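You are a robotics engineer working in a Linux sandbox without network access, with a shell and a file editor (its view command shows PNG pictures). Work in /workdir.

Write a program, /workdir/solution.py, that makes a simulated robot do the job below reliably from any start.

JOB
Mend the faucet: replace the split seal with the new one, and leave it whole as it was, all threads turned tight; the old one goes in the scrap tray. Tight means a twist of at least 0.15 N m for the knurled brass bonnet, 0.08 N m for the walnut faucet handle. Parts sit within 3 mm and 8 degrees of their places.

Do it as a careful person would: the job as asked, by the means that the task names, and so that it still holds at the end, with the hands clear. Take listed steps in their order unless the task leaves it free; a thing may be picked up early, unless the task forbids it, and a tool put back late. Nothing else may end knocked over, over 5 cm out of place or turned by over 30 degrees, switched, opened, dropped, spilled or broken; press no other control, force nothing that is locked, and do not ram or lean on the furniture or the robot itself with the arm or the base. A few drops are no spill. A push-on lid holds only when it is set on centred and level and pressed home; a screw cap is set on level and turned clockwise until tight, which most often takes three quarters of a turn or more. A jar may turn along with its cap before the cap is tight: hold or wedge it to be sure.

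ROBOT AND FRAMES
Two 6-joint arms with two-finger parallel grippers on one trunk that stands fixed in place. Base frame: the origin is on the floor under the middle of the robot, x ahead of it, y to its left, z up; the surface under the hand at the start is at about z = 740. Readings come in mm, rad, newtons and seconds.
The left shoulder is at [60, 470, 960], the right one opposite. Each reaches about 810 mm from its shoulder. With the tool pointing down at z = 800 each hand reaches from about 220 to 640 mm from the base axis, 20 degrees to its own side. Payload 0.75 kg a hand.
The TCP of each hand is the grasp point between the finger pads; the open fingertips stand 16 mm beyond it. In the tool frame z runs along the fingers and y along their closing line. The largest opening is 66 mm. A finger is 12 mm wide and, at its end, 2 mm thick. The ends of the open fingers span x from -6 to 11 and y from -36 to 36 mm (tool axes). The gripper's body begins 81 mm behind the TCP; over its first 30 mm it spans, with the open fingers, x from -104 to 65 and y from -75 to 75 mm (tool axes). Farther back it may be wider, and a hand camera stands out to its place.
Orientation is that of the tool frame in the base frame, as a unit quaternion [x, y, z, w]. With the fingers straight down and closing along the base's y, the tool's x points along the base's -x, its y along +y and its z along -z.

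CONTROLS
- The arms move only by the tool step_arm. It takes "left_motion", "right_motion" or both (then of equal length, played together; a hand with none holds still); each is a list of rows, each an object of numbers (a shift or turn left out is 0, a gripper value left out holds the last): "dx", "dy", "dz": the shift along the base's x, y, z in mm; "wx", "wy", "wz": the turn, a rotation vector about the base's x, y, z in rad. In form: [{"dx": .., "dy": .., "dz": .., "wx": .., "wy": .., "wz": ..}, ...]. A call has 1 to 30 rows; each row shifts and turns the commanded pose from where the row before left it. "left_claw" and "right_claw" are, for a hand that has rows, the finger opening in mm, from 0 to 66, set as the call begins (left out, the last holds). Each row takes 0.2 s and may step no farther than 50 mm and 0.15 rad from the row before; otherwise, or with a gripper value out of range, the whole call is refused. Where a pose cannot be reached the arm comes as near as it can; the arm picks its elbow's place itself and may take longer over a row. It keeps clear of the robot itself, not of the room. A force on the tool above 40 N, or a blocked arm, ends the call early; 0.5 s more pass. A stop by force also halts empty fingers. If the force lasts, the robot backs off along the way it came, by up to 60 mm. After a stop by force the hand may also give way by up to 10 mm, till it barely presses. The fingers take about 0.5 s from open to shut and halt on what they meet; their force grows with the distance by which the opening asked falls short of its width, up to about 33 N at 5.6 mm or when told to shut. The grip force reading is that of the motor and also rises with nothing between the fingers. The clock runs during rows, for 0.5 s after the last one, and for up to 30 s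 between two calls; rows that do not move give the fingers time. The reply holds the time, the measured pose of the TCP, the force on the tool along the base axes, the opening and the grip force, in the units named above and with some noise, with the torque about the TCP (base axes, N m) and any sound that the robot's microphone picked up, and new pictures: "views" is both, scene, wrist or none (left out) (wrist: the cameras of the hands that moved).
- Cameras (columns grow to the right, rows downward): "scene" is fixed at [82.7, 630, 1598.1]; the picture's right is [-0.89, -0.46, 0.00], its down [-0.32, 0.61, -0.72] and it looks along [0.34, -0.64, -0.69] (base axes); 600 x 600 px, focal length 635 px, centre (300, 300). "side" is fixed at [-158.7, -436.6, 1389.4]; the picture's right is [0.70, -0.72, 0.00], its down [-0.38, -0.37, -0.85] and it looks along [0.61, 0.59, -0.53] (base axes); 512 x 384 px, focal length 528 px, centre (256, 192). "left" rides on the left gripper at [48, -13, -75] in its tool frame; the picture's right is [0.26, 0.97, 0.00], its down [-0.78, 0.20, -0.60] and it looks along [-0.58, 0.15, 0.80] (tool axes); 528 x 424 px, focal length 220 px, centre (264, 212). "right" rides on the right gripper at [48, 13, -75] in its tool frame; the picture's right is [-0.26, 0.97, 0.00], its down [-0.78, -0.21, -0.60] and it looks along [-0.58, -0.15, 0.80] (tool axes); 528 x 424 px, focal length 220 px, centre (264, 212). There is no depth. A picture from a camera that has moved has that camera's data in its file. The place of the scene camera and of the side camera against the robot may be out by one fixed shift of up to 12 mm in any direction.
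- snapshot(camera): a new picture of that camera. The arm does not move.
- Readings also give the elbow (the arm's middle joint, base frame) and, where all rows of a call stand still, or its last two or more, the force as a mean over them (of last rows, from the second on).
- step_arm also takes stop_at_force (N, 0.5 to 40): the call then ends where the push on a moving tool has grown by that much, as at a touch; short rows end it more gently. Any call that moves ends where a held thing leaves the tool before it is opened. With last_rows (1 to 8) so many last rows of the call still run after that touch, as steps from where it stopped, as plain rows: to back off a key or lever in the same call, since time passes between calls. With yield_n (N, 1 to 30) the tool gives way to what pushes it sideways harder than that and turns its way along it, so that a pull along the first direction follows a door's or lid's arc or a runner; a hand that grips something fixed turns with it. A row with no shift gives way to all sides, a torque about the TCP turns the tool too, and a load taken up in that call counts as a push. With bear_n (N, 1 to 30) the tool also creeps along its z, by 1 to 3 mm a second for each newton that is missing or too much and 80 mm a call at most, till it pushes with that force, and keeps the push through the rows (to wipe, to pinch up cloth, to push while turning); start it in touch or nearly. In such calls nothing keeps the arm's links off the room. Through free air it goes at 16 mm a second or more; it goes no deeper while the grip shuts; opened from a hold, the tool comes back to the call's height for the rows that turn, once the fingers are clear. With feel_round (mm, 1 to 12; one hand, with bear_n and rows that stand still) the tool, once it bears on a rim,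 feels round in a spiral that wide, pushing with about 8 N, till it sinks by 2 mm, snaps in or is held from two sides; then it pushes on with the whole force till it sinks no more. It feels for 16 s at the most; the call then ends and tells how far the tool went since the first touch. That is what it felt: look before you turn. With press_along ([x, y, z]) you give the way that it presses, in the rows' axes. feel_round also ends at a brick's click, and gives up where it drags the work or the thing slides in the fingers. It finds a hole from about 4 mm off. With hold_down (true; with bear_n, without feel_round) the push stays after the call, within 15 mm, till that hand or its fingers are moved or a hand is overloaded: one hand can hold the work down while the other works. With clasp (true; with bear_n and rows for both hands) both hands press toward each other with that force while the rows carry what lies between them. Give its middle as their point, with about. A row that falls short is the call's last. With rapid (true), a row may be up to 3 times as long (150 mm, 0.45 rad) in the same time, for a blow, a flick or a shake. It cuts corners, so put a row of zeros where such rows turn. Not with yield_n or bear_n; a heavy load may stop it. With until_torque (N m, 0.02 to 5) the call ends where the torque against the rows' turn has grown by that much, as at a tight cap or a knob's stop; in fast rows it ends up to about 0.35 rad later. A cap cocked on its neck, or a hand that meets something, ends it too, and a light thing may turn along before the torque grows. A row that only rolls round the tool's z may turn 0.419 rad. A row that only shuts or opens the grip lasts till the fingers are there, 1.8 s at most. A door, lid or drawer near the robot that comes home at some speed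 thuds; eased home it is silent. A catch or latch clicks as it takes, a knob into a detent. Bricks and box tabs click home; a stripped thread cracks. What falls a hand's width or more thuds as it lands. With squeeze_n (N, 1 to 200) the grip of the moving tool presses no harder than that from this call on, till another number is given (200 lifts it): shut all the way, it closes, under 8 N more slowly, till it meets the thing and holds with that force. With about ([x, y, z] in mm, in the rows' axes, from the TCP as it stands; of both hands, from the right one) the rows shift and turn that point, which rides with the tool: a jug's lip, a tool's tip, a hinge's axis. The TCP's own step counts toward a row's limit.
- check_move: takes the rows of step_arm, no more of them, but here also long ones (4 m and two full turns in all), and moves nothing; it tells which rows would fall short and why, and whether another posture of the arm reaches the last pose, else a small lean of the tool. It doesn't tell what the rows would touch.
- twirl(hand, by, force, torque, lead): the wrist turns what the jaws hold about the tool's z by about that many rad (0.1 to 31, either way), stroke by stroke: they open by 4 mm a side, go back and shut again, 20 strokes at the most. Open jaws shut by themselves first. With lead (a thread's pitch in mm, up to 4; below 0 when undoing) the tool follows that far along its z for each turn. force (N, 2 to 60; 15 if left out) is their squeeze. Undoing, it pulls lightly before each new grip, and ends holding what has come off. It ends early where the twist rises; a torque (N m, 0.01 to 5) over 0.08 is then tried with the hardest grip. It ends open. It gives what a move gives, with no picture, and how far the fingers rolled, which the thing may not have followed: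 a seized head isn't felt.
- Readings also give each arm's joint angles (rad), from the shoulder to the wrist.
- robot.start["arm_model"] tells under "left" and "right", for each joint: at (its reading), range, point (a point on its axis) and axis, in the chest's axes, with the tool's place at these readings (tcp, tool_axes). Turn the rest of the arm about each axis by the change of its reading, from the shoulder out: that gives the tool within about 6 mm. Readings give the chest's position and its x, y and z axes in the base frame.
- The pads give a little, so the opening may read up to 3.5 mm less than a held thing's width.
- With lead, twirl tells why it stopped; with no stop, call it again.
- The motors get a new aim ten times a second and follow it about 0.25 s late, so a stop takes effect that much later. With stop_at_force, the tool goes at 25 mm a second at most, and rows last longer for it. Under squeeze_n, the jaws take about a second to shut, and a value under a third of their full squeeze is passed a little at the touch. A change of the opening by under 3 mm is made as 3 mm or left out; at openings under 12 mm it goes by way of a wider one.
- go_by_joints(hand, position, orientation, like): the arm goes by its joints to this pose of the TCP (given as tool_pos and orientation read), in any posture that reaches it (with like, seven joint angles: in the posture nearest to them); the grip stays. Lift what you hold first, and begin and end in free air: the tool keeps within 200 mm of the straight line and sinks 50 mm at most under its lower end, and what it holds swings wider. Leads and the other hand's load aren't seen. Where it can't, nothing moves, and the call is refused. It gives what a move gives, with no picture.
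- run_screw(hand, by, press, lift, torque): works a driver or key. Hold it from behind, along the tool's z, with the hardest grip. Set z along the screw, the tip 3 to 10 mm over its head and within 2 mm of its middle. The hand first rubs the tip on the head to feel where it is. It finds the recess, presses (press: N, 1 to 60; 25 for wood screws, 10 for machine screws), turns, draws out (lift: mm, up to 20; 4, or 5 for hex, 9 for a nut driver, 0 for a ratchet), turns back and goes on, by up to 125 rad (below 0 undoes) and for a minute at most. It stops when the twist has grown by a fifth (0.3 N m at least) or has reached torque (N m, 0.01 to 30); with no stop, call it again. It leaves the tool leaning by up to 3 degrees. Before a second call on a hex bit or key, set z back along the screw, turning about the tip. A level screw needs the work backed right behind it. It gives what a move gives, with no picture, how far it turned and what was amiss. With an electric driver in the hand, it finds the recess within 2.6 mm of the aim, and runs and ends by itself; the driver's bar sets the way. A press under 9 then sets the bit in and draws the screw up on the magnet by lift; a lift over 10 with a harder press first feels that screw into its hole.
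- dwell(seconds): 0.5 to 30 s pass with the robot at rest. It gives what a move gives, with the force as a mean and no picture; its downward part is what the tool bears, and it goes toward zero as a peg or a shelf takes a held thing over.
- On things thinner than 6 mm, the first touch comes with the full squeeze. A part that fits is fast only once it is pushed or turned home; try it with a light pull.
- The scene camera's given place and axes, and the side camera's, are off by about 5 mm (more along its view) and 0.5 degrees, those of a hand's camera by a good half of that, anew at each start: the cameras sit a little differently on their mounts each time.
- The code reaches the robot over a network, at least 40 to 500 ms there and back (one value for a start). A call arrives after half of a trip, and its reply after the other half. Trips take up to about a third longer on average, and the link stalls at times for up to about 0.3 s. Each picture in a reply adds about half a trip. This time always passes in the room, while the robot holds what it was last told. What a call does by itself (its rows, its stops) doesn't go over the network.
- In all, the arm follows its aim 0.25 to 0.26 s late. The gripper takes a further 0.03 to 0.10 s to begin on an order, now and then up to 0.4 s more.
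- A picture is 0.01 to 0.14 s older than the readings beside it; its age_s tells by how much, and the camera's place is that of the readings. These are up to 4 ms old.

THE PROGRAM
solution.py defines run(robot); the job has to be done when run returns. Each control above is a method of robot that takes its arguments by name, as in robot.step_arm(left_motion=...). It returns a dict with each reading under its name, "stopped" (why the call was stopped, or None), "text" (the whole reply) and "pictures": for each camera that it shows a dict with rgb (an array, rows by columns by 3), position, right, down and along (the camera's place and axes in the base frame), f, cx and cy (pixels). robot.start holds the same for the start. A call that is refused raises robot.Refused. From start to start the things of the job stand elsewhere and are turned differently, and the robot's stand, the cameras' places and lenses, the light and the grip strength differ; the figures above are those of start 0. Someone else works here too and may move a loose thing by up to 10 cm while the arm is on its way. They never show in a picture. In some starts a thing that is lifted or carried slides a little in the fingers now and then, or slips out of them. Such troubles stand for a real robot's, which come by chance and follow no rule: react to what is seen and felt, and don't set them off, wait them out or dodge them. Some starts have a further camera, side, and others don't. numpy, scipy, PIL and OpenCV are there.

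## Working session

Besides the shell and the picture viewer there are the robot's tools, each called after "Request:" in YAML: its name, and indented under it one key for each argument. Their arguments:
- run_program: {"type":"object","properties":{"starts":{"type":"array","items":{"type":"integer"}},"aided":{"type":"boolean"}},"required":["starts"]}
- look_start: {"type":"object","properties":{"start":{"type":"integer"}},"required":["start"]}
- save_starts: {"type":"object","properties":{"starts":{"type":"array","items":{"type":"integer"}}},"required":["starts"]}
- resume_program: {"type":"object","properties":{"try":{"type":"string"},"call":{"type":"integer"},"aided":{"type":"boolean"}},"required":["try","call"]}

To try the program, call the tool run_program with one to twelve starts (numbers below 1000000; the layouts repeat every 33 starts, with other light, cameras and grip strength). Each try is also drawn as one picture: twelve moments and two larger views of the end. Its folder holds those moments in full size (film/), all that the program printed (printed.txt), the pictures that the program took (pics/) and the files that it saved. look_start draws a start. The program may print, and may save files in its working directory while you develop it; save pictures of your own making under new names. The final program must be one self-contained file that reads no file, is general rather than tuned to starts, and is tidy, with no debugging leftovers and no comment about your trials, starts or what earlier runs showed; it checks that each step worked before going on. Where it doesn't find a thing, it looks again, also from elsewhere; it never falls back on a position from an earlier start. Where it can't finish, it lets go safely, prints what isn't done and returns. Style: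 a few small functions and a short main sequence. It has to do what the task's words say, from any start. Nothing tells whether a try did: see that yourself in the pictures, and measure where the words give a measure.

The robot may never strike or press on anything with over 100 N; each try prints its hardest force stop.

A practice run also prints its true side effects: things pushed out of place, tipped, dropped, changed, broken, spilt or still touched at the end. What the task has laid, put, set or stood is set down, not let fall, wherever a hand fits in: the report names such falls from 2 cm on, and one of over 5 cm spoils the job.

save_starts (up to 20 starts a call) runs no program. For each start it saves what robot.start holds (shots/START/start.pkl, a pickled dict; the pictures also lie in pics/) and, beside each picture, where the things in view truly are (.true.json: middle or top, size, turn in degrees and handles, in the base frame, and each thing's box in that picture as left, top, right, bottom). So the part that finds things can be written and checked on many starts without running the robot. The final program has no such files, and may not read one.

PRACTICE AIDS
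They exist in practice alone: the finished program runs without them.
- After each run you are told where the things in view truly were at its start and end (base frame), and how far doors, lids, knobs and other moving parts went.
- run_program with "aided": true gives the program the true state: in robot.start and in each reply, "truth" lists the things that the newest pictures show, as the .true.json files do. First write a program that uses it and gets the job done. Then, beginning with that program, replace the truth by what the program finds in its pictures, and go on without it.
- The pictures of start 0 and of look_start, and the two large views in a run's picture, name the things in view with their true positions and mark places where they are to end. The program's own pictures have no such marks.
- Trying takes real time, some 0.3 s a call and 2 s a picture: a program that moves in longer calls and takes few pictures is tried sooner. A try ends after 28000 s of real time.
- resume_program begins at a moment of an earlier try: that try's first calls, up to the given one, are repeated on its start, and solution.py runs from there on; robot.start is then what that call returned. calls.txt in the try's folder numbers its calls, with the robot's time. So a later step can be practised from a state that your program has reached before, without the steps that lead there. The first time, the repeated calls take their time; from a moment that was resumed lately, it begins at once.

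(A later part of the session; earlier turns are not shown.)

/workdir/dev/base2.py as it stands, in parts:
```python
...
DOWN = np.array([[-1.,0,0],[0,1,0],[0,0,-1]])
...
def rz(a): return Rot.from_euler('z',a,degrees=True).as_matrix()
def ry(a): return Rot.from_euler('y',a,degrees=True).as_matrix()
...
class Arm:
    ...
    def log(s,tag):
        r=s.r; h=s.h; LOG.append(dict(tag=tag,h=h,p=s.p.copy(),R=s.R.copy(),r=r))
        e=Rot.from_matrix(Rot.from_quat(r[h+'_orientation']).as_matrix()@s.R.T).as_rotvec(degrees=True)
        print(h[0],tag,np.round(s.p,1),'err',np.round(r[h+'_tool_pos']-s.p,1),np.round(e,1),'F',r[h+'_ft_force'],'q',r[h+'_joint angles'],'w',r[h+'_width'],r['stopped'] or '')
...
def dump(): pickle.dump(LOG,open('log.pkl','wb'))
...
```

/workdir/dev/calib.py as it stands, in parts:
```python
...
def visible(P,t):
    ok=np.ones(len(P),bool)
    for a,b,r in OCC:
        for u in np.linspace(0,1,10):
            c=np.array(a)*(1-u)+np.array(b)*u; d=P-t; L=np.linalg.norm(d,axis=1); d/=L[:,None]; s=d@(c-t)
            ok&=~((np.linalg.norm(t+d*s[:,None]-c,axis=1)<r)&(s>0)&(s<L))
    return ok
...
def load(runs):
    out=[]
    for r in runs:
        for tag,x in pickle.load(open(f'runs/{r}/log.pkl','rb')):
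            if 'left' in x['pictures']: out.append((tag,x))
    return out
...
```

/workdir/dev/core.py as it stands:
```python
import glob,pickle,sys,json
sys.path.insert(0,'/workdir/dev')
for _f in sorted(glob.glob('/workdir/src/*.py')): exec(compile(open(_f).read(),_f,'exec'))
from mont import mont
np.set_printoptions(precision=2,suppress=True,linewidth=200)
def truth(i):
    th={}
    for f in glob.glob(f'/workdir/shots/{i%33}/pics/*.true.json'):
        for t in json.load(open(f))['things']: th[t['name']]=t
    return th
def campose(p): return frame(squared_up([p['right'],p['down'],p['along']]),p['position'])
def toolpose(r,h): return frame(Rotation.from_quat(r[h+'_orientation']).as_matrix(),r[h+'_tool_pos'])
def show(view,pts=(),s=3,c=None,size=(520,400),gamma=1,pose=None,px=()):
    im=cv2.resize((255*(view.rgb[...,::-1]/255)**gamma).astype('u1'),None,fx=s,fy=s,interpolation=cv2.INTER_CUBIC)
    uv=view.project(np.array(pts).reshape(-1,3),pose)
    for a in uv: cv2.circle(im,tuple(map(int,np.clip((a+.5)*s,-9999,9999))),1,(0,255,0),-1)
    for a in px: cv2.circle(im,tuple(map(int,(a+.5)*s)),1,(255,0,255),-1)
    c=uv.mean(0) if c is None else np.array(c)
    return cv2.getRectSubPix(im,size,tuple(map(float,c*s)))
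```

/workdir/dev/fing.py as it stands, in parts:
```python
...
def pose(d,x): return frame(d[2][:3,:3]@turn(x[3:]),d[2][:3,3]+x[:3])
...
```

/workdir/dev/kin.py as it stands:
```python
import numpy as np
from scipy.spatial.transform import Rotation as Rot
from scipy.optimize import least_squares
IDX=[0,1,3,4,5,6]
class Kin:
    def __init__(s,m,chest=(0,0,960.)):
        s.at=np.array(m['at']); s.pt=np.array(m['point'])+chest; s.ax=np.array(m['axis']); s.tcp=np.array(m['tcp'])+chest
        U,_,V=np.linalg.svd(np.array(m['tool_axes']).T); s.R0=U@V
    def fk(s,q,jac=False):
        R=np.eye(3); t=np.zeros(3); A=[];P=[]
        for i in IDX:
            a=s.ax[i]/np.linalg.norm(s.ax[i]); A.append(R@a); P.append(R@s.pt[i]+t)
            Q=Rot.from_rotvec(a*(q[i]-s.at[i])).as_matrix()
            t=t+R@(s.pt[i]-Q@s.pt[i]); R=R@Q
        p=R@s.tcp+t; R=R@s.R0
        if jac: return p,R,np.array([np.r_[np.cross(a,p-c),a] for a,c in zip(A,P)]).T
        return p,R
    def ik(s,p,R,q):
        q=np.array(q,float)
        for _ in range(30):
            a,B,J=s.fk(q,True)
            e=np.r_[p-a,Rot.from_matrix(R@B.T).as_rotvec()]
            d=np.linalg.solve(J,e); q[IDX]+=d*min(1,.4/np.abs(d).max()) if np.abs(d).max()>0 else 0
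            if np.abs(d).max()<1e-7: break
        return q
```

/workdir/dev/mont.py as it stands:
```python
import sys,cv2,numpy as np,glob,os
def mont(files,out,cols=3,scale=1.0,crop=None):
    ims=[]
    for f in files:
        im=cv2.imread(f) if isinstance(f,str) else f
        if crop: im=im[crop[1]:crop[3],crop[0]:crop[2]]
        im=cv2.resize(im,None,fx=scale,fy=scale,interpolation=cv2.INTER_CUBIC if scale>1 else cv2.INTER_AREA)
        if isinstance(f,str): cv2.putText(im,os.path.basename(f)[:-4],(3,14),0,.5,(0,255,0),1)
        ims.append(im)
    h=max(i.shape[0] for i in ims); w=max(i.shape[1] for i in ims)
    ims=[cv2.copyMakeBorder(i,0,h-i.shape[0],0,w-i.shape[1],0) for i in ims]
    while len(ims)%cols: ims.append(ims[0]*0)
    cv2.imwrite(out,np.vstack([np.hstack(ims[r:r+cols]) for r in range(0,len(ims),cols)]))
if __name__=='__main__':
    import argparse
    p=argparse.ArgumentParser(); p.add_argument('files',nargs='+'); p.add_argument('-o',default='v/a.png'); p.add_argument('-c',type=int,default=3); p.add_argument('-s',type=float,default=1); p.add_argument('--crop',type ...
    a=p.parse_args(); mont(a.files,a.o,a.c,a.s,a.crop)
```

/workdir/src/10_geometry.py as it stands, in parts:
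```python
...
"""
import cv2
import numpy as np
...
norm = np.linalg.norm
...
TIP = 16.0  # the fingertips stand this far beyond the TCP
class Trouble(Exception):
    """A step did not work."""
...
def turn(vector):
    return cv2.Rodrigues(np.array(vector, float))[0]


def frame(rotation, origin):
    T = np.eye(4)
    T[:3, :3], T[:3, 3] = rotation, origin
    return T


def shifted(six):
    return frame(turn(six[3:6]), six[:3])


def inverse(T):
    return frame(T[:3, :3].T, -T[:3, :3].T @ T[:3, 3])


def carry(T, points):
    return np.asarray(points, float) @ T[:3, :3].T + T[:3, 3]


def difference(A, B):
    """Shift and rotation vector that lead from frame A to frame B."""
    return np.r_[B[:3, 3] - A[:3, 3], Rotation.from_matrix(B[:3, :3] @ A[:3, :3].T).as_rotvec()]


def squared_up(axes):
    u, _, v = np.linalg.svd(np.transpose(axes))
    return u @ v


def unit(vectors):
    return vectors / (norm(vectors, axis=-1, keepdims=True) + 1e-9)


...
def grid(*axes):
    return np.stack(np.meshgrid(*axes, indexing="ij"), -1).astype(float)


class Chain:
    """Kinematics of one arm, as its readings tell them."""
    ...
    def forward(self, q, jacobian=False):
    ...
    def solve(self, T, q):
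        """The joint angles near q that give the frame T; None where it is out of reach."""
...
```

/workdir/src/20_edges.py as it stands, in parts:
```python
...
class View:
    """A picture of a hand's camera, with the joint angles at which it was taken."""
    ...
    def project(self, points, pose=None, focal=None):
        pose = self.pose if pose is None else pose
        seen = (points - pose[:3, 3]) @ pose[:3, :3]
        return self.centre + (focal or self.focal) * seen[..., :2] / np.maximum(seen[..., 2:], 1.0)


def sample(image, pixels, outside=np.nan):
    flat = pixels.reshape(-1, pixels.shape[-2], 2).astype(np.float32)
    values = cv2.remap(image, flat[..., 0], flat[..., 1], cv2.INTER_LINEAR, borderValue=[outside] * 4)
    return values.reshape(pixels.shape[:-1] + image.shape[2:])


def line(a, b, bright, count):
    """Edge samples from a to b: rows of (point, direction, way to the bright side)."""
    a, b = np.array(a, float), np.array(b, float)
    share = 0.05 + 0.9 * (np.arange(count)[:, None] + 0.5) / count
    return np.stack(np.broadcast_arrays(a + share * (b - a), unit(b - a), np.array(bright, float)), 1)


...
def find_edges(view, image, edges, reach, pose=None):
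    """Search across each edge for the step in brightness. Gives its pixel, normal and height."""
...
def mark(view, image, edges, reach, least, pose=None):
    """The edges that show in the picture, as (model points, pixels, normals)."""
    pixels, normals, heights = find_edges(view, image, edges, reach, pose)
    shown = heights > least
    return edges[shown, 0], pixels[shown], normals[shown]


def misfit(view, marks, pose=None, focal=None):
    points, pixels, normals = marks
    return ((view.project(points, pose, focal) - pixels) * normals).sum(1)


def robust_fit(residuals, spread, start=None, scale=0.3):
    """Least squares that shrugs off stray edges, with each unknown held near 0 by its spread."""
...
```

View /workdir/v/a.png

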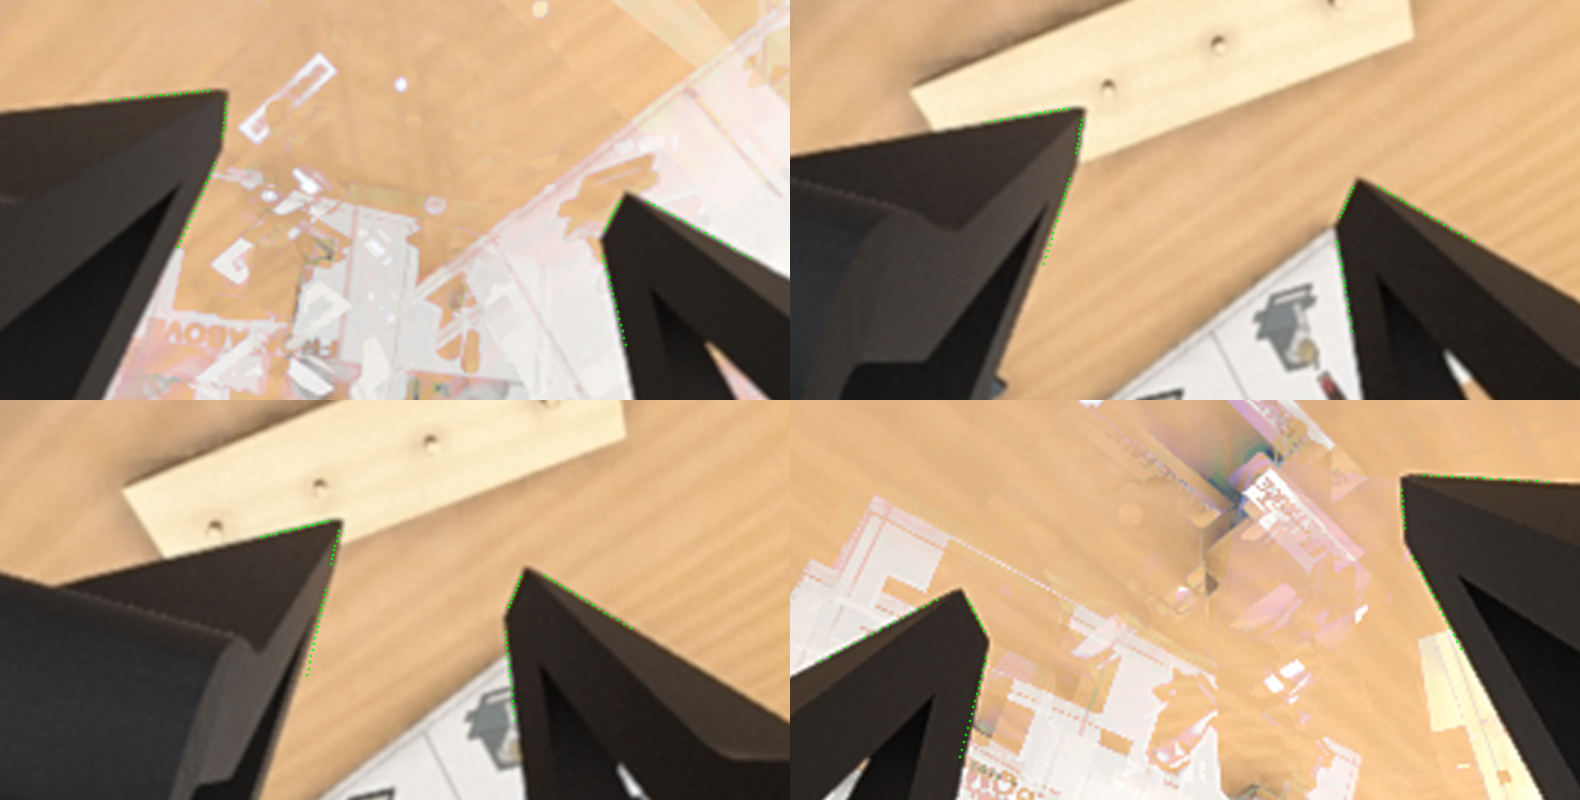

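```bash
cd /workdir; cat > dev/glob.py <<'E'
E
rm dev/glob.py; cat > dev/gfit.py <<'E'
from core import *
G=dict(xa=7.35,xb=-3.23,k1=.137,k2=.224,k3=.374,t=.2,w0=.72,k4=0.,
 x0=-50.2,x1=59.8,hy=45,near=0.,far=0.,hf=6.5,h=7,lx0=-47.4,lx1=-31.2,ly=35.1,tx=12.3,ty=67.4,th=2.6,by=57.25,bh=5.6,br=4.3,cx=0.)
def fingers(G,w):
    E=[]; L=24
    for s in(-1,1):
        y=s*(w/2+G['w0'])
        E+=[line([G['xa']-1.5,y,16],[G['xb']+1.5,y,16],[0,-s*.5,1],8),line([G['xb']-2*G['k1'],y+s*2*G['k4'],14],[G['xb']-L*G['k1'],y+s*L*G['k4'],16-L],[-1,-s,0],16),
            line([G['xa']+3*G['k2'],y+s*(G['t']+3*G['k3']),13],[G['xa']+L*G['k2'],y+s*(G['t']+L*G['k3']),16-L],[1,0,1],16)]
    return np.concatenate(E)
def plate(G,eye):
    E=[]
    def side(a,b,n,k,top):
        a,b,n=np.r_[a,0.],np.r_[b,0.],np.r_[n,0.]
        d=n*G['near'] if (eye-a)@n>0 else n*G['far']*(top>4)+[0,0,top]
        E.append(line(a+d,b+d,n,k))
    x0,x1,hy=G['x0'],G['x1'],G['hy']
    side([x0,-hy],[x0,hy],[-1,0],30,G['hf'])
    for s in(-1,1):
        side([x1,s*24],[x1,s*hy],[1,0],7,G['hf']); side([x0,s*hy],[-16,s*hy],[0,s],13,G['hf']); side([16,s*hy],[x1,s*hy],[0,s],13,G['hf'])
        side([-G['tx'],s*G['ty']],[G['tx'],s*G['ty']],[0,s],8,G['th'])
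        for r in(-1,1): side([r*G['tx'],s*49],[r*G['tx'],s*G['ty']],[r,0],6,G['th'])
        E.append(line([G['lx0'],s*G['ly'],G['h']],[G['lx1'],s*G['ly'],G['h']],[0,-s,0],6)); E.append(rim([0,s*G['by'],G['bh']],G['br'],10,-1))
    E+=[line([G['lx0'],-G['ly'],G['h']],[G['lx0'],G['ly'],G['h']],[1,0,0],24),line([G['lx1'],-G['ly'],G['h']],[G['lx1'],G['ly'],G['h']],[-1,0,0],24)]
    return np.concatenate(E)
import calib
out=pickle.load(open('dev/an4.pkl','rb')); A=[]
SP=np.array([30,30,30,.01,.01,.05,.015,.015,.06,.04,.03,4,4,5,.006,.006,.006,.007,.3])
def cam(a,q,c): return shifted(c[:6])@frame(np.eye(3),-a['F'])@a['K'].forward(q+np.r_[0,c[6:11]])@mount(a,c)
def mount(a,c): return frame(a['X'][:3,:3]@turn(c[14:17]),a['X'][:3,3]+c[11:14])
for s,(F,rows) in out.items():
    L=pickle.load(open(f'runs/009_start{s}/log.pkl','rb'))
    for h in('left','right'):
        R=[l['r'] for l in L if l['h']==h and h in l['r']['pictures']]; K=Chain(L[0]['r'],h)
        Xs=[inverse(toolpose(r,h))@campose(r['pictures'][h]) for r in R]; X=frame(squared_up(np.mean(Xs,0)[:3,:3].T),np.mean(Xs,0)[:3,3])
        v=View(R[1]['pictures'][h],None,np.mean([r[h+'_width'] for r in R[:7]])); v.rgb=np.sort([r['pictures'][h]['rgb'] for r in R[:8]],0)[-2].astype('f4'); FV=[v]
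        FV+=[View(r['pictures'][h],None,r[h+'_width']) for r in R if 25<r[h+'_width']<60 and h=='left']
        x=np.zeros(3)
        for reach in(14,10,6,4,2):
            P=lambda x: frame(X[:3,:3],X[:3,3]+x); m=mark(v,v.rgb[...,0].copy(),fingers(G,v.width),reach,35,P(x)); x=robust_fit(lambda x: misfit(v,m,P(x)),[4,4,5],x,.15*reach)
        V=[]
        for w in rows:
            if w['h']!=h or w['ok'].sum()<120 or (np.abs(w['res'])<.5).mean()<.8: continue
            r=L[w['k']]['r']; q=K.solve(campose(r['pictures'][h])@inverse(X),np.delete(r[h+'_joint angles'],2)); v=View(r['pictures'][h],q,66); v.pose=frame(w['R'],w['t']); V.append(v)
        c=np.zeros(19); c[11:14]=x
        if len(V)>3: A.append(dict(s=s,h=h,F=F,K=K,X=X,V=V,FV=FV,c=c))
def remark(a,first):
    for v in a['V']:
        if not first: v.pose=cam(a,v.q,a['c'])
        v.eye=v.pose[:3,3].copy(); E=plate(G,v.eye); px,n,hh=find_edges(v,v.rgb[...,0].copy(),E,2); v.m=(px,n,(hh>35)&calib.visible(E[:,0],v.eye))
    for v in a['FV']:
        px,n,hh=find_edges(v,v.rgb[...,0].copy(),fingers(G,v.width),2,mount(a,a['c'])); v.m=(px,n,hh>35)
def pts(a,G): return [plate(G,v.eye)[:,0] for v in a['V']]+[fingers(G,v.width)[:,0] for v in a['FV']]
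def res(a,c,P):
    T=[cam(a,v.q,c) for v in a['V']]+[mount(a,c)]*len(a['FV'])
    return np.concatenate([(misfit(v,(p,v.m[0],v.m[1]),t,v.lens*(1+c[17]))+c[18])[v.m[2]] for v,p,t in zip(a['V']+a['FV'],P,T)])
keys=[k for k in G if k not in('cx',)]; nk=len(keys)
for it in range(9):
    H=np.zeros((nk+19*len(A),)*2); g=np.zeros(len(H)); med=[]
    for i,a in enumerate(A):
        if it in(0,6): remark(a,it==0)
        P=pts(a,G); r=res(a,a['c'],P); J=np.zeros((len(r),nk+19))
        if it>2:
          for j,k in enumerate(keys): J[:,j]=(res(a,a['c'],pts(a,dict(G,**{k:G[k]+1e-4})))-r)/1e-4
        for j in range(19): J[:,nk+j]=(res(a,a['c']+np.eye(19)[j]*SP*1e-4,P)-r)/1e-4
        w=1/(1+(r/(.35 if it>2 else 20/(it+1)**2))**2); ix=np.r_[:nk,nk+19*i:nk+19*i+19]
        H[np.ix_(ix,ix)]+=J.T@(J*w[:,None])+np.diag(np.r_[np.ones(nk)*.01,np.ones(19)]); g[ix]+=J.T@(w*r)+np.r_[np.zeros(nk),a['c']/SP]; med.append(np.median(abs(r)))
    d=-np.linalg.solve(H,g)
    for k,x in zip(keys,d): G[k]+=x
    for i,a in enumerate(A): a['c']=a['c']+d[nk+19*i:][:19]*SP
    print(it,np.mean(med))
print({k:(round(float(G[k]),3),round(float(s),2)) for k,s in zip(keys,np.sqrt(np.diag(np.linalg.inv(H))))})
for a,m in zip(A,med): c=a['c']; print(a['s'],a['h'][0],len(a['V']),'%.2f'%m,'b',c[:3],c[3:6]*57.3,'dq',c[6:11]*57.3,'X',c[11:14],c[14:17]*57.3,'f %.2f b %.2f'%(c[17]*100,c[18]))
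pickle.dump((G,[(a['s'],a['h'],a['c']) for a in A]),open('dev/gfit.pkl','wb'))
E
time python3 dev/gfit.py
```

```text
0 4.320932404620548
1 0.3128555844620885
2 0.1479658538935702
3 0.14707531885611747
4 0.10462204519472468
5 0.10068074645980271
6 0.10277402899674057
7 0.1005578233717468
8 0.10032066106657819
{'xa': (8.461, 0.21), 'xb': (-1.331, 0.17), 'k1': (0.342, 0.01), 'k2': (0.205, 0.01), 'k3': (0.429, 0.03), 't': (1.843, 0.45), 'w0': (0.071, 0.04), 'k4': (0.092, 0.0), 'x0': (-49.682, 0.08), 'x1': (59.613, 0.12), 'hy': (44.625, 0.08), 'near': (0.238, 0.08), 'far': (0.449, 0.09), 'hf': (4.584, 0.14), 'h': (6.581, 0.1), 'lx0': (-47.467, 0.06), 'lx1': (-30.62, 0.06), 'ly': (35.384, 0.05), 'tx': (12.118, 0.07), 'ty': (66.998, 0.08), 'th': (1.226, 0.17), 'by': (56.943, 0.05), 'bh': (4.318, 0.12), 'br': (4.399, 0.04)}
3 l 24 0.11 b [-15.07  -9.49   2.82] [-0.14 -0.48 -1.13] dq [ 0.95 -0.35 -3.83 -2.12 -1.12] X [ 3.54 -5.5  -8.93] [-0.12  0.4  -0.12] f 0.09 b -0.07
3 r 7 0.11 b [-9.65  2.12 -4.72] [-0.25  0.02  0.5 ] dq [ 0.29 -0.82 -1.5  -0.71  0.87] X [-1.55 -0.42  1.42] [0.14 0.1  0.28] f -0.46 b 0.00
21 l 23 0.12 b [-11.31  -9.49   2.59] [-0.18 -0.44 -1.08] dq [ 0.72 -0.13 -3.21 -1.12  2.88] X [-0.41 -0.75  1.33] [-0.1   0.16  0.24] f -0.05 b -0.12
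21 r 7 0.11 b [ 2.29 -6.52 -6.44] [-0.05  0.2  -0.68] dq [-0.44 -0.55  2.31  0.05  0.67] X [ 1.94 -1.15 -0.76] [-0.04  0.19 -0.05] f -0.34 b -0.05
1 l 27 0.13 b [-6.55  7.49 -3.22] [0.08 0.09 0.73] dq [-0.   -0.29  2.69 -2.71  3.56] X [-0.59  2.18 -2.19] [-0.16  0.31 -0.12] f -0.13 b -0.07
1 r 8 0.08 b [ 9.12 -6.76  0.17] [ 0.17  0.28 -1.01] dq [-0.01 -0.26  2.81  0.68 -0.54] X [-2.56 -0.65  1.78] [-0.15 -0.31  0.35] f -0.01 b -0.12
24 l 26 0.11 b [-11.6  -12.01  -0.98] [ 0.09 -0.1  -1.3 ] dq [ 0.19  0.05 -4.1  -0.81 -3.2 ] X [ 1.84 -2.54 -2.52] [0.26 0.34 0.08] f 0.09 b -0.08
24 r 7 0.09 b [-0.47 -2.42 -1.65] [-0.14 -0.08 -0.32] dq [ 0.25 -0.49  0.93 -0.42  3.44] X [ 3.89 -1.41 -0.27] [-0.06  0.15  0.04] f -0.16 b -0.18
13 l 27 0.09 b [-3.33 -6.38 -1.48] [ 0.03 -0.13 -0.76] dq [ 0.05  0.19 -2.27 -0.09 -5.81] X [-2.67  1.59  4.33] [ 0.04 -0.19  0.04] f 0.03 b -0.02
13 r 6 0.06 b [ 15.57 -13.23   4.3 ] [ 0.1  -0.26 -1.44] dq [ 0.06  0.47  4.63 -0.55 -3.93] X [-0.98  0.66  0.75] [-0.09  0.14  0.16] f 0.45 b -0.05
30 l 25 0.12 b [ 3.14 -4.06 -2.98] [ 0.62 -0.47 -0.46] dq [ 0.24 -0.02 -1.98  1.67 -0.99] X [ 2.94  1.87 -5.37] [-0.17  0.11 -0.18] f -0.17 b -0.08
30 r 7 0.09 b [-6.76  1.37 -4.69] [-0.    0.39  0.2 ] dq [-0.44  0.06 -0.65 -1.18  0.41] X [ 2.94 -1.23 -1.2 ] [-0.17  0.12 -0.14] f 0.02 b 0.02
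6 l 26 0.12 b [ 3.71  7.91 -2.85] [-0.34  0.36  1.15] dq [-0.24 -0.47  3.48  0.01  0.77] X [-3.97  0.82  0.63] [-0.03  0.12 -0.18] f -0.12 b -0.09
6 r 5 0.08 b [ 4.3   0.56 -2.88] [-0.17 -0.19  0.38] dq [ 0.05 -0.01 -0.35  1.74  1.39] X [1.18 0.81 1.55] [ 0.06 -0.29 -0.12] f 0.11 b -0.14
25 l 24 0.11 b [-7.29 -4.04  0.87] [ 0.1  -0.44 -0.76] dq [ 0.69 -0.12 -2.02 -1.23  3.69] X [ 1.1  -1.2   1.59] [ 0.06  0.04 -0.06] f -0.11 b 0.03
25 r 7 0.09 b [-2.08 -0.1  -7.59] [-0.27  0.25  0.06] dq [-0.39 -0.31 -0.62  0.64  2.43] X [ 2.7  -2.01  2.57] [ 0.01 -0.08 -0.07] f -0.33 b 0.03
real	0m50.223s
user	1m2.151s
sys	0m0.936s
```

```bash
cd /workdir
cat > dev/e5.py <<'E'
def run(robot):
    h='left'; K=Kin(robot.start['arm_model'][h])
    def M(r): return np.array(r[h+'_tool_pos']),Rot.from_quat(r[h+'_orientation']).as_matrix()
    def d(A,B): return np.round(Rot.from_matrix(A@B.T).as_rotvec(degrees=True),1)
    p=np.array([330,250,1000.])
    for t,sh,n in((2,0,12),(2,.05,12),(2,1,12),(5,0,12),(5,.05,12),(12,0,12),(2,0,4),(2,.5,4)):
        R=rz(-80)@ry(-t)@DOWN
        r=robot.go_by_joints(hand=h,position=p.tolist(),orientation=Rot.from_matrix(R).as_quat().tolist()); e0=d(M(r)[1],R)
        try: r=robot.step_arm(left_motion=[dict(wz=np.pi/2/n,dz=sh)]*n)
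        except robot.Refused as e: print(t,sh,n,e); continue
        print(t,sh,n,e0,'base',d(M(r)[1],rz(90)@R),'tool',d(M(r)[1],R@rz(-90)))
    R=rz(-45)@DOWN; p=np.array([270,150,790.])
    r=robot.go_by_joints(hand=h,position=[270,150,900],orientation=Rot.from_matrix(R).as_quat().tolist())
    r=robot.step_arm(left_motion=[dict(dz=-22.)]*5); print(M(r)[0],d(M(r)[1],R),r[h+'_ft_force'])
    r=robot.step_arm(left_motion=[dict(dz=-5.)]*12,stop_at_force=6); print(M(r)[0],d(M(r)[1],R),r[h+'_ft_force'],r['stopped'],r['text'][-300:])
    for dz in(0,2,2,2,2,5,5,30):
        r=robot.step_arm(left_motion=[dict(dz=dz*1.)]); print(dz,M(r)[0],d(M(r)[1],R),r[h+'_ft_force'])
    r=robot.step_arm(left_motion=[dict(dz=-10.)]); print(M(r)[0],d(M(r)[1],R),r[h+'_ft_force'])
E
cat dev/base2.py dev/kin.py dev/e5.py > solution.py
```

```text
(no output)
```

Request:
run_program:
  starts: [24]
  aided: true

```text
start 24: the program ran to its end; ended at 57 s after 28 calls; force stops 0; side effects: none; picture: runs/011_start24/film.png
truly, at the start (base frame, mm): new seal middle [388.0, 3.0, 744.0], turned 4.0 degrees; knurled brass bonnet middle [470.0, 60.0, 845.0], turned -90.0 degrees; walnut faucet handle middle [470.0, 60.0, 908.0], turned -90.0 degrees; scrap top [433.0, -97.0, 744.0], turned 88.0 degrees; scrap tray middle [433.0, -97.0, 753.0], turned 88.0 degrees
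truly, at the end (base frame, mm): new seal middle [388.0, 3.0, 744.0], turned 4.0 degrees; knurled brass bonnet middle [470.0, 60.0, 845.0], turned -90.0 degrees; walnut faucet handle middle [470.0, 60.0, 908.0], turned -90.0 degrees; scrap top [433.0, -97.0, 744.0], turned 88.0 degrees; peg board middle [507.0, 313.0, 751.0], turned -111.0 degrees; scrap tray middle [433.0, -97.0, 753.0], turned 88.0 degrees
2 0 12 [1.1 1.1 0.3] base [0.8 1.3 0. ] tool [ 3.1 -0.4 -0. ]
2 0.05 12 [1.  1.2 0.4] base [ 0.5  1.2 -0.2] tool [ 2.8 -0.4 -0.2]
2 1 12 [0.9 1.2 0.1] base [ 1.1  1.3 -0.2] tool [ 3.4 -0.3 -0.2]
5 0 12 [1.1 1.1 0.2] base [ 0.5  0.8 -0.2] tool [ 6.3 -3.3 -0.1]
5 0.05 12 [ 0.8  0.9 -0. ] base [0.3 0.8 0.1] tool [ 6.1 -3.3  0.3]
12 0 12 [1.1 1.3 0.1] base [ 0.5  0.9 -0. ] tool [14.3 -8.8  1.1]
2 0 4 [0.7 0.6 0.2] base [ 0.2  0.6 -0.1] tool [ 2.5 -1.  -0.1]
2 0.5 4 [0.8 0.9 0.2] base [ 0.7  0.9 -0.2] tool [ 3.  -0.7 -0.2]
[270.  150.5 789.6] [0.5 0.3 0.1] [1.9, -2.1, 5.0]
[269.7 150.4 758.2] [ 0.3  0.2 -0.4] [-1.0, 1.3, 1.4] stopped in row 8 (left hand): the force on the tool changed by as much as was asked; the commanded pose now lies on the row's line, as far along as the tool got  the tool's z of: [3.142, -2.793]
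chest position: [-0.3, 0.1, 960.1]
chest axes: [[1.0, 0.0, 0.0001], [0.0, 1.0, 0.0], [-0.0001, 0.0, 1.0]]
stopped in row 8 (left hand): the force on the tool changed by as much as was asked; the commanded pose now lies on the row's line, as far along as the tool got
0 [269.7 150.4 758.2] [ 0.3  0.2 -0.4] [-0.7, 1.4, 2.1]
2 [269.5 150.7 758.2] [0.4 0.3 0.1] [-0.4, 0.5, -2.2]
2 [269.2 151.5 758.4] [0.7 0.5 0.2] [1.0, -1.9, -4.5]
2 [268.8 152.6 758.2] [0.9 0.6 0.2] [2.5, -3.4, -7.3]
2 [268.2 153.1 759.3] [1.2 0.8 0.2] [1.7, -1.7, -9.7]
5 [268.3 152.9 764.4] [1.2 0.8 0.2] [1.6, -3.5, -9.3]
5 [268.  153.1 769.1] [1.2 0.8 0.2] [1.4, -2.8, -9.7]
30 [267.4 154.2 798. ] [1.4 0.9 0.2] [-1.1, 0.6, -7.5]
[269.3 151.2 798.4] [0.5 0.3 0.2] [-3.3, 6.0, 2.3]
```

```bash
cd /workdir
cat > src/30_arm.py <<'E'

# ---------------------------------------------------------------- an arm

# Errors of the readings: base shift and turn, offsets of joints 2 to 6, camera shift and turn, edge bias.
ERROR_SPREAD = np.r_[40, 40, 20, 0.006, 0.006, 0.05, 0.012, 0.012, 0.06, 0.04, 0.07, 4, 4, 5, [0.005] * 3, 0.15]
# How far the command has to lead each joint to move it backward or forward, against weight and friction.
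USUAL_LEAD = np.array([[-2, -28, -12, -3, -4, -5], [2, -3, -1, 3, 3, 5]]) * 1e-3
OPEN = 66.0


class Arm:
    """One arm with its camera. It moves to true poses, allowing for reading errors and joint friction."""

    def __init__(self, robot, hand):
        self.robot, self.hand = robot, hand
        self.chain = Chain(robot.start, hand)
        self.q = self.chain.at
        self.base = frame(np.eye(3), [0, 0, -740.0])
        self.errors = np.zeros(len(ERROR_SPREAD))
        self.lead = USUAL_LEAD.copy()
        self.read(robot.start)
        self.mount = inverse(self.chain.forward(self.q)) @ self.stated(robot.start["pictures"][hand])
        self.aim, self.pose = None, None
        self.plate_views, self.finger_view = [], None

    @staticmethod
    def stated(picture):
        return frame(squared_up([picture["right"], picture["down"], picture["along"]]), picture["position"])

    def read(self, reply):
        self.reply = reply
        self.width = reply[self.hand + "_width"]
        turned = Rotation.from_quat(reply[self.hand + "_orientation"]).as_matrix()
        guess = np.delete(reply[self.hand + "_joint angles"], 2)
        q = self.chain.solve(frame(turned, reply[self.hand + "_tool_pos"]), guess)
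        self.q = guess if q is None else q

    def tool(self, q=None, errors=None):
        """Where the tool truly is at the readings q."""
        q, e = self.q if q is None else q, self.errors if errors is None else errors
        return shifted(e[:6]) @ self.base @ self.chain.forward(q + np.r_[0, e[6:11]])

    def camera_mount(self, errors=None):
        e = self.errors if errors is None else errors
        return frame(self.mount[:3, :3] @ turn(e[14:17]), self.mount[:3, 3] + e[11:14])

    def shoulder(self):
        return carry(shifted(self.errors[:6]) @ self.base, self.chain.points[1])

    def bearing(self, place):
        way = place[:2] - self.shoulder()[:2]
        return np.arctan2(way[1], way[0])

    def frame_of(self, pose, point=(0, 0, 0)):
        """The tool's frame that puts the given point of the tool at the pose."""
        R = turn([0, 0, self.bearing(pose) + pose[3]]) @ turn([0, -pose[4], 0]) @ DOWN
        return frame(R, pose[:3] - R @ point)

    def joints(self, pose, point=(0, 0, 0), near=None):
        """The readings that go with a pose; None where the arm would be stretched or at a stop."""
        offsets = np.r_[0, self.errors[6:11]]
        T = inverse(shifted(self.errors[:6]) @ self.base) @ self.frame_of(pose, point)
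        if near is None:
            way = T[:2, 3] - self.chain.points[0, :2]
            near = np.array([abs(np.arctan2(way[1], way[0])), 0.3, 1.5, 0, 1.2, self.side() * pose[3]])
        q = self.chain.solve(T, near + offsets)
        if q is None:
            return None
        q, (low, high) = q - offsets, self.chain.limits.T
        return q if q[2] > 0.5 and q[4] > 0.2 and (q > low + 0.08).all() and (q < high - 0.08).all() else None

    def side(self):
        return 1 if self.hand == "left" else -1

    def jump(self, pose):
        """Go by the joints through free air. After this the command is known exactly."""
        self.pose = np.array(pose, float)
        self.aim = self.joints(self.pose)
        T = self.chain.forward(self.aim)
        self.read(self.robot.go_by_joints(
            hand=self.hand, position=T[:3, 3].tolist(), like=np.insert(self.aim, 2, 0).tolist(),
            orientation=Rotation.from_matrix(T[:3, :3]).as_quat().tolist()))

    def play(self, aims, claw=None, **options):
        """Command a series of joint angles."""
        frames = [self.chain.forward(aim) for aim in [self.aim] + list(aims)]
        rows = []
        for a, b in zip(frames, frames[1:]):
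            step = difference(a, b)
            count = int(max(norm(step[:3]) / 48, norm(step[3:]) / 0.145)) + 1
            rows += [dict(zip(("dx", "dy", "dz", "wx", "wy", "wz"), (step / count).tolist()))] * count
        if claw is not None:
            options[self.hand + "_claw"] = float(claw)
        self.aim = aims[-1]
        for first in range(0, len(rows), 30):
            self.read(self.robot.step_arm(**{self.hand + "_motion": rows[first:first + 30]}, **options))
            if self.reply["stopped"]:
                raise Trouble("the %s arm was %s" % (self.hand, self.reply["stopped"]))

    def move(self, pose, point=(0, 0, 0), free=True, step=25.0, **options):
        """Take a point of the tool straight to a pose. Gives by how much it fell short."""
        pose, point = np.array(pose, float), np.array(point, float)
        start = self.pose.copy()
        start[:3] = carry(self.tool(), point)
        change = pose - start
        count = int(max(norm(change[:3]) / step, norm(change[3:]) / 0.13)) + 1
        q, lead, way, aims = self.q, self.aim - self.q, np.zeros(6), []
        for i in range(count):
            ahead = self.joints(start + change * (i + 1) / count, point, q)
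            if ahead is None:
                raise Trouble("the %s arm does not reach that far" % self.hand)
            moving = np.abs(ahead - q) > 0.001
            way = np.where(moving, np.sign(ahead - q), way)
            lead = np.where(way == 0, lead, np.where(way > 0, self.lead[1], self.lead[0]))
            aims.append(ahead + lead)
            q = ahead
        self.pose = np.r_[self.frame_of(pose, point)[:3, 3], pose[3:]]
        self.play(aims + aims[-1:], **options)
        if free:
            self.lead += 0.7 * (q - self.q) * [way < 0, way > 0]
            self.lead = np.clip(self.lead, USUAL_LEAD - 0.02, USUAL_LEAD + 0.02)
        miss = pose[:3] - carry(self.tool(), point)
        note('move', self.hand[0], pose, 'miss', miss, 'dq', (q - self.q) * 1e3, 'F', self.reply[self.hand + '_ft_force'], 'Tz', self.reply[self.hand + '_wrist_torque'][2], 'w', self.width) #D
        return miss

    def settle(self, pose, point=(0, 0, 0), within=1.0, tries=6, **options):
        for _ in range(tries):
            miss = self.move(pose, point, **options)
            if norm(miss) < within:
                break
        return miss

    def claw(self, opening, force=200):
        self.play([self.aim] * (3 if opening else 6), opening, squeeze_n=force)
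        note('claw', opening, force, 'w', self.width, self.reply[self.hand + '_grasp_force']) #D
        return self.width

    def look(self):
        picture = self.robot.snapshot(camera=self.hand)["pictures"][self.hand]
        q = self.chain.solve(self.stated(picture) @ inverse(self.mount), self.q)
        view = View(picture, self.q if q is None else q, self.width)
        view.pose = self.tool(view.q) @ self.camera_mount()
        keep(self, view) #D
        return view

E
cat > src/40_faucet.py <<'E'

# ---------------------------------------------------------------- finding the faucet, calibrating the arms

# Rods (from, to, radius) that cover the faucet: body, spout, bonnet, handle and the upright.
FAUCET_RODS = [((45, 0, 78), (-28, 0, 78), 17), ((-25, 0, 75), (-48, 0, 30), 9), ((0, 0, 80), (0, 0, 122), 18),
               ((0, 0, 120), (0, 0, 200), 17), ((54, -12, 0), (54, -12, 90), 14), ((54, 12, 0), (54, 12, 90), 14)]


def finger_edges(width):
    """The outline of both fingers near their tips, in the tool's frame."""
    edges = []
    for s in (-1, 1):
        y = s * (width / 2 + 0.07)
        edges += [line([7.0, y, TIP], [0.2, y, TIP], [0, -s / 2, 1], 8),
                  line([-2.02, y + s * 0.18, 14], [-9.54, y + s * 2.21, -8], [-1, -s, 0], 16),
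                  line([9.08, y + s * 3.13, 13], [13.38, y + s * 12.14, -8], [1, 0, 1], 16)]
    return np.concatenate(edges)


def plate_edges(eye):
    """The edges of the faucet's dark foot plate, its label and its bolts that show from this place."""
    edges = []

    def side(a, b, outward, count, top):
        z = 0 if np.dot(eye[:2] - a, outward) > 0 else top
        edges.append(line([*a, z], [*b, z], [*outward, 0], count))
    side((-50, -45), (-50, 45), (-1, 0), 30, 4.7)
    for s in (-1, 1):
        side((60, s * 24), (60, s * 45), (1, 0), 7, 4.7)
        side((-50, s * 45), (-16, s * 45), (0, s), 13, 4.7)
        side((16, s * 45), (60, s * 45), (0, s), 13, 4.7)
        side((-12, s * 67.1), (12, s * 67.1), (0, s), 8, 1.3)
        side((s * 12.2, 49), (s * 12.2, 67), (s, 0), 6, 1.3)
        side((s * 12.2, -49), (s * 12.2, -67), (s, 0), 6, 1.3)
        edges += [line([-47.5, s * 35.4, 6.6], [-30.6, s * 35.4, 6.6], [0, -s, 0], 6),
                  line([-39.05 + s * 8.43, -35.4, 6.6], [-39.05 + s * 8.43, 35.4, 6.6], [-s, 0, 0], 24),
                  rim([0, s * 56.95, 4.3], 4.4, 10, -1)]
    edges = np.concatenate(edges)
    rays = unit(edges[:, 0] - eye)
    hidden = [norm(np.cross(rays, ball - eye), axis=1) < radius
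              for a, b, radius in FAUCET_RODS for ball in np.linspace(a, b, 8)]
    return edges[~np.any(hidden, 0)]


def match_plate(view, low, high, angles):
    """Search a part of the table for the foot plate. Gives the score and the plate's frame."""
    places = grid(np.arange(low[0] - 80, high[0] + 81, 2), np.arange(low[1] - 80, high[1] + 81, 2), [5])[:, :, 0]
    image = sample(view.rgb, view.project(places), 130.0)
    around = grid(np.arange(-80, 81, 2), np.arange(-80, 81, 2), [0])[:, :, 0]
    best = (0.0, np.eye(4))
    for angle in angles:
        x, y, _ = np.moveaxis(around @ turn([0, 0, angle]), -1, 0)
        plate, margin = [(abs(x - 5) < 55 + m) & (abs(y) < 45 + m) | (abs(x) < 12 + m) & (abs(y) < 67 + m) for m in (0, 10)]
        pattern = np.where(plate[..., None], (75, 85, 90), (230, 180, 115)).astype(np.float32)
        pattern[(abs(x + 39) < 8) & (abs(y) < 35) | (np.hypot(x, abs(y) - 57) < 4.5)] = 255
        mask = margin & (x < 45) & ((abs(y) > 16) | (x < -52))
        score = cv2.matchTemplate(image, pattern, cv2.TM_CCOEFF_NORMED, mask=mask.astype(np.float32))
        score[~(np.abs(score) <= 1)] = 0
        i, j = np.unravel_index(score.argmax(), score.shape)
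        if score[i, j] > best[0]:
            best = (score[i, j], frame(turn([0, 0, angle]), places[i + 40, j + 40] * [1, 1, 0]))
    return best


def fit_plate(view, pose, reaches=(5, 3, 2, 2)):
    """Fit the camera's pose to the plate's edges and note them in the view. Gives the pose, or None."""
    red = view.rgb[..., 0].copy()
    for reach in reaches:
        marks = mark(view, red, plate_edges(pose[:3, 3]), reach, 35, pose)
        if len(marks[0]) < 80:
            return None
        step = robust_fit(lambda x: misfit(view, marks, shifted(x) @ pose), [10] * 3 + [0.1] * 3, scale=0.12 * reach)
        pose = shifted(step) @ pose
    agreed = np.abs(misfit(view, marks, pose)) < 0.5
    note('plate', agreed.sum(), len(agreed)) #D
    if agreed.sum() < 80 or agreed.mean() < 0.75:
        return None
    view.marks = tuple(m[agreed] for m in marks)
    return pose


def fit_fingers(arm, views):
    """The fingers stay put in the pictures, so the brightest of these shows their outline."""
    view = arm.finger_view = copy.copy(views[0])
    red = np.max([v.rgb[..., 0] for v in views], 0)
    errors = arm.errors.copy()

    def mount(shift):
        errors[11:14] = shift
        return arm.camera_mount(errors)
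    shift = np.zeros(3)
    for reach in (16, 10, 6, 4, 2, 2):
        view.marks = mark(view, red, finger_edges(view.width), reach, 35, mount(shift))
        shift = robust_fit(lambda x: misfit(view, view.marks, mount(x)), ERROR_SPREAD[11:14], shift, 0.15 * reach)
    agreed = np.abs(misfit(view, view.marks, mount(shift))) < 1
    note('fingers', shift, agreed.sum()) #D
    if agreed.sum() < 50:
        raise Trouble("the fingers do not show in the %s camera" % arm.hand)


def fit_errors(arm, scale=0.3):
    """Find the reading errors that explain all pictures of the plate and of the fingers."""
    def residuals(e):
        mount = arm.camera_mount(e)
        misfits = [misfit(v, v.marks, arm.tool(v.q, e) @ mount) for v in arm.plate_views]
        if arm.finger_view:
            misfits += [misfit(arm.finger_view, arm.finger_view.marks, mount)] * 2
        return np.concatenate(misfits) + e[17]
    for s in (10.0, scale):
        arm.errors = robust_fit(residuals, ERROR_SPREAD, arm.errors, s)
    note('errors', len(arm.plate_views), 'med', np.median(np.abs(residuals(arm.errors))), arm.errors[:3], arm.errors[3:11] * 57.3, arm.errors[11:14], arm.errors[14:17] * 57.3) #D


def learn_from(arm, view):
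    """Add a picture to the arm's calibration, if it shows the plate."""
    pose = fit_plate(view, view.pose) if len(arm.plate_views) > 3 else None
    if pose is None:
        plate = match_plate(view, (-40, -40), (40, 40), np.radians([-8, -4, 0, 4, 8]))[1]
        pose = fit_plate(view, inverse(plate) @ view.pose)
    if pose is not None:
        arm.plate_views.append(view)
        fit_errors(arm)
        view.pose = arm.tool(view.q) @ arm.camera_mount()
    return pose is not None


def find_faucet(left, right):
    """Look round with the left hand till the plate shows, and put both arms into the faucet's frame."""
    lookouts = [(280, 170, 320, 0.3, 0), (300, 60, 320, 0.8, 0.1), (300, 280, 320, 0.3, 0), (250, 120, 330, -0.4, 0)]
    for angles in (range(-12, 13, 4), range(0, 360, 6)):
        for pose in lookouts:
            left.move(pose)
            view = left.look()
            score, plate = match_plate(view, (230, -150), (620, 380), np.radians(angles))
            note('match', score, plate[:2, 3]) #D
            if score > 0.45 and fit_plate(view, inverse(plate) @ view.pose) is not None:
                for arm in (left, right):
                    arm.base = inverse(plate) @ arm.base
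                left.plate_views.append(view)
                fit_errors(left)
                return view
    raise Trouble("the faucet is nowhere to be seen")


def calibrate(arm):
    """Look at the plate from several poses. Gives the pictures."""
    out = unit(np.r_[-arm.shoulder()[:2], 0])
    across = np.array([-out[1], out[0], 0])
    least = max(0, norm(arm.shoulder()[:2]) - 600)
    views = []
    for back, aside, height, yaw, tilt in [(90, 0, 270, -0.9, 0), (70, -50, 270, 0.9, 0), (100, 60, 270, 1.8, 0),
                                           (90, 50, 260, 0, 0.3), (150, 50, 170, -0.3, 0), (150, -50, 170, 0.3, 0),
                                           (120, 0, 260, 0, -0.15)]:
        pose = np.r_[across * aside * arm.side() - out * (back + least), yaw * arm.side(), tilt] + [0, 0, height, 0, 0]
        if arm.joints(pose) is not None:
            arm.move(pose)
            views.append(arm.look())
            learn_from(arm, views[-1])
    if len(arm.plate_views) < 3:
        raise Trouble("the %s camera sees too little of the faucet" % arm.hand)
    fit_fingers(arm, views)
    fit_errors(arm)
    for view in views:
        view.pose = arm.tool(view.q) @ arm.camera_mount()
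    return views

E
sed -i 's/^import cv2$/import copy\n\nimport cv2/' src/10_geometry.py
cat > dev/debug.py <<'E'


import pickle as _pk, time as _tm, traceback as _tb
np.set_printoptions(precision=1, suppress=True, linewidth=250)
_NOTES, _VIEWS, TRUTH, _STATE = [], [], {}, {'calls': 0, 'tag': ''}
def note(*a):
    _NOTES.append('%d ' % _STATE['calls'] + ' '.join(('%.2f' % x if isinstance(x, (float, np.floating)) else str(x)) for x in a))
def tag(t):
    _STATE['tag'] = t; note('##', t)
def keep(arm, view):
    note('view', len(_VIEWS), _STATE['tag'])
    _VIEWS.append(dict(view=view, tag=_STATE['tag'], hand=arm.hand, tool=arm.tool(view.q), truth=dict(TRUTH), call=_STATE['calls']))
class Proxy:
    def __init__(s, robot):
        s._r, s.start, s.Refused = robot, robot.start, robot.Refused; s._see(robot.start)
    def _see(s, r):
        for t in r.get('truth') or []: TRUTH[t['name']] = t
        if 'sound' in r.get('text', '') or 'hear' in r.get('text', ''): note('SOUND', [l for l in r['text'].split('\n') if 'sound' in l or 'hear' in l])
    def __getattr__(s, name):
        def call(**kw):
            r = getattr(s._r, name)(**kw); _STATE['calls'] += 1; s._see(r); return r
        return call
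_run = run
def run(robot):
    t0 = _tm.process_time()
    try: _run(Proxy(robot))
    except Exception: note(_tb.format_exc()); print(_tb.format_exc()[-900:])
    open('notes.txt', 'w').write('\n'.join(_NOTES) + '\n')
    for v in _VIEWS:
        w = v.pop('view'); v.update(rgb=w.rgb.astype('u1'), pose=w.pose, q=w.q, width=w.width)
    _pk.dump(_VIEWS, open('views.pkl', 'wb'))
    print('cpu %.0f s, %d views' % (_tm.process_time() - t0, len(_VIEWS)))
E
cat > build.sh <<'E'
#!/bin/bash
# ./build.sh [extra.py] : dev build ; ./build.sh final : clean build
cd /workdir
if [ "$1" = final ]; then cat src/*.py | grep -v '#D$' > solution.py; else cat src/*.py $1 dev/debug.py > solution.py; fi
python3 -c "import ast;ast.parse(open('solution.py').read())"; wc -l solution.py
E
chmod +x build.sh
cat > dev/e6.py <<'E'
def run(robot):
    left,right=Arm(robot,'left'),Arm(robot,'right')
    right.jump([250,-400,320,0,0]); left.jump([280,170,340,0.3,0])
    find_faucet(left,right); calibrate(left)
    rng=np.random.default_rng(0); out=unit(np.r_[-left.shoulder()[:2],0])
    left.move([*(-out*50)[:2],270,0,0]); left.move([-120,120,270,0,0])
    for i in range(8):
        tag('bench')
        p=np.r_[np.array([-30,130,160])+rng.uniform(-8,8,3),0,0]
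        left.move(p+[0,0,30,0,0]); left.settle(p,within=0,tries=6)
    for i in range(4):
        tag('reapproach')
        p=np.r_[np.array([-30,130,160])+rng.uniform(-8,8,3),0,0]
        for k in range(4): left.move(p+[0,0,15,0,0]); left.move(p,step=5)
    left.move([-120,200,300,0,0]); left.jump([-150,330,320,0,0])
    right.jump(np.r_[carry(right.base,[280,-200,1060]),0,0]); calibrate(right)
E
./build.sh dev/e6.py
```

```text
543 solution.py
```

Request:
run_program:
  starts: [24,3]
  aided: true

```text
start 24: the program ran to its end; ended at 185 s after 123 calls; force stops 0; side effects: none; picture: runs/012_start24/film.png
truly, at the start (base frame, mm): new seal middle [388.0, 3.0, 744.0], turned 4.0 degrees; knurled brass bonnet middle [470.0, 60.0, 845.0], turned -90.0 degrees; walnut faucet handle middle [470.0, 60.0, 908.0], turned -90.0 degrees; scrap top [433.0, -97.0, 744.0], turned 88.0 degrees; scrap tray middle [433.0, -97.0, 753.0], turned 88.0 degrees
truly, at the end (base frame, mm): new seal middle [388.0, 3.0, 744.0], turned 4.0 degrees; knurled brass bonnet middle [470.0, 60.0, 845.0], turned -90.0 degrees; walnut faucet handle middle [470.0, 60.0, 908.0], turned -90.0 degrees; scrap top [433.0, -97.0, 744.0], turned 88.0 degrees; scrap tray middle [433.0, -97.0, 753.0], turned 88.0 degrees; peg board middle [507.0, 313.0, 751.0], turned -111.0 degrees
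cpu 4 s, 14 views

start 3: the program ran to its end; ended at 180 s after 125 calls; force stops 0; side effects: none; picture: runs/012_start3/film.png
truly, at the start (base frame, mm): new seal middle [279.0, -37.0, 744.0], turned -103.0 degrees; knurled brass bonnet middle [370.0, 60.0, 845.0], turned -90.0 degrees; walnut faucet handle middle [370.0, 60.0, 908.0], turned -90.0 degrees; scrap top [371.0, -173.0, 744.0], turned 35.0 degrees; scrap tray middle [371.0, -173.0, 753.0], turned 35.0 degrees; leaflet middle [585.0, 152.0, 873.0], turned -86.0 degrees; peg board middle [328.0, 342.0, 751.0], turned -110.0 degrees
truly, at the end (base frame, mm): new seal middle [279.0, -37.0, 744.0], turned -103.0 degrees; knurled brass bonnet middle [370.0, 60.0, 845.0], turned -90.0 degrees; walnut faucet handle middle [370.0, 60.0, 908.0], turned -90.0 degrees; scrap top [371.0, -173.0, 744.0], turned 35.0 degrees; scrap tray middle [371.0, -173.0, 753.0], turned 35.0 degrees; peg board middle [328.0, 342.0, 751.0], turned -110.0 degrees; leaflet middle [585.0, 152.0, 873.0], turned -86.0 degrees
cpu 4 s, 15 views
```

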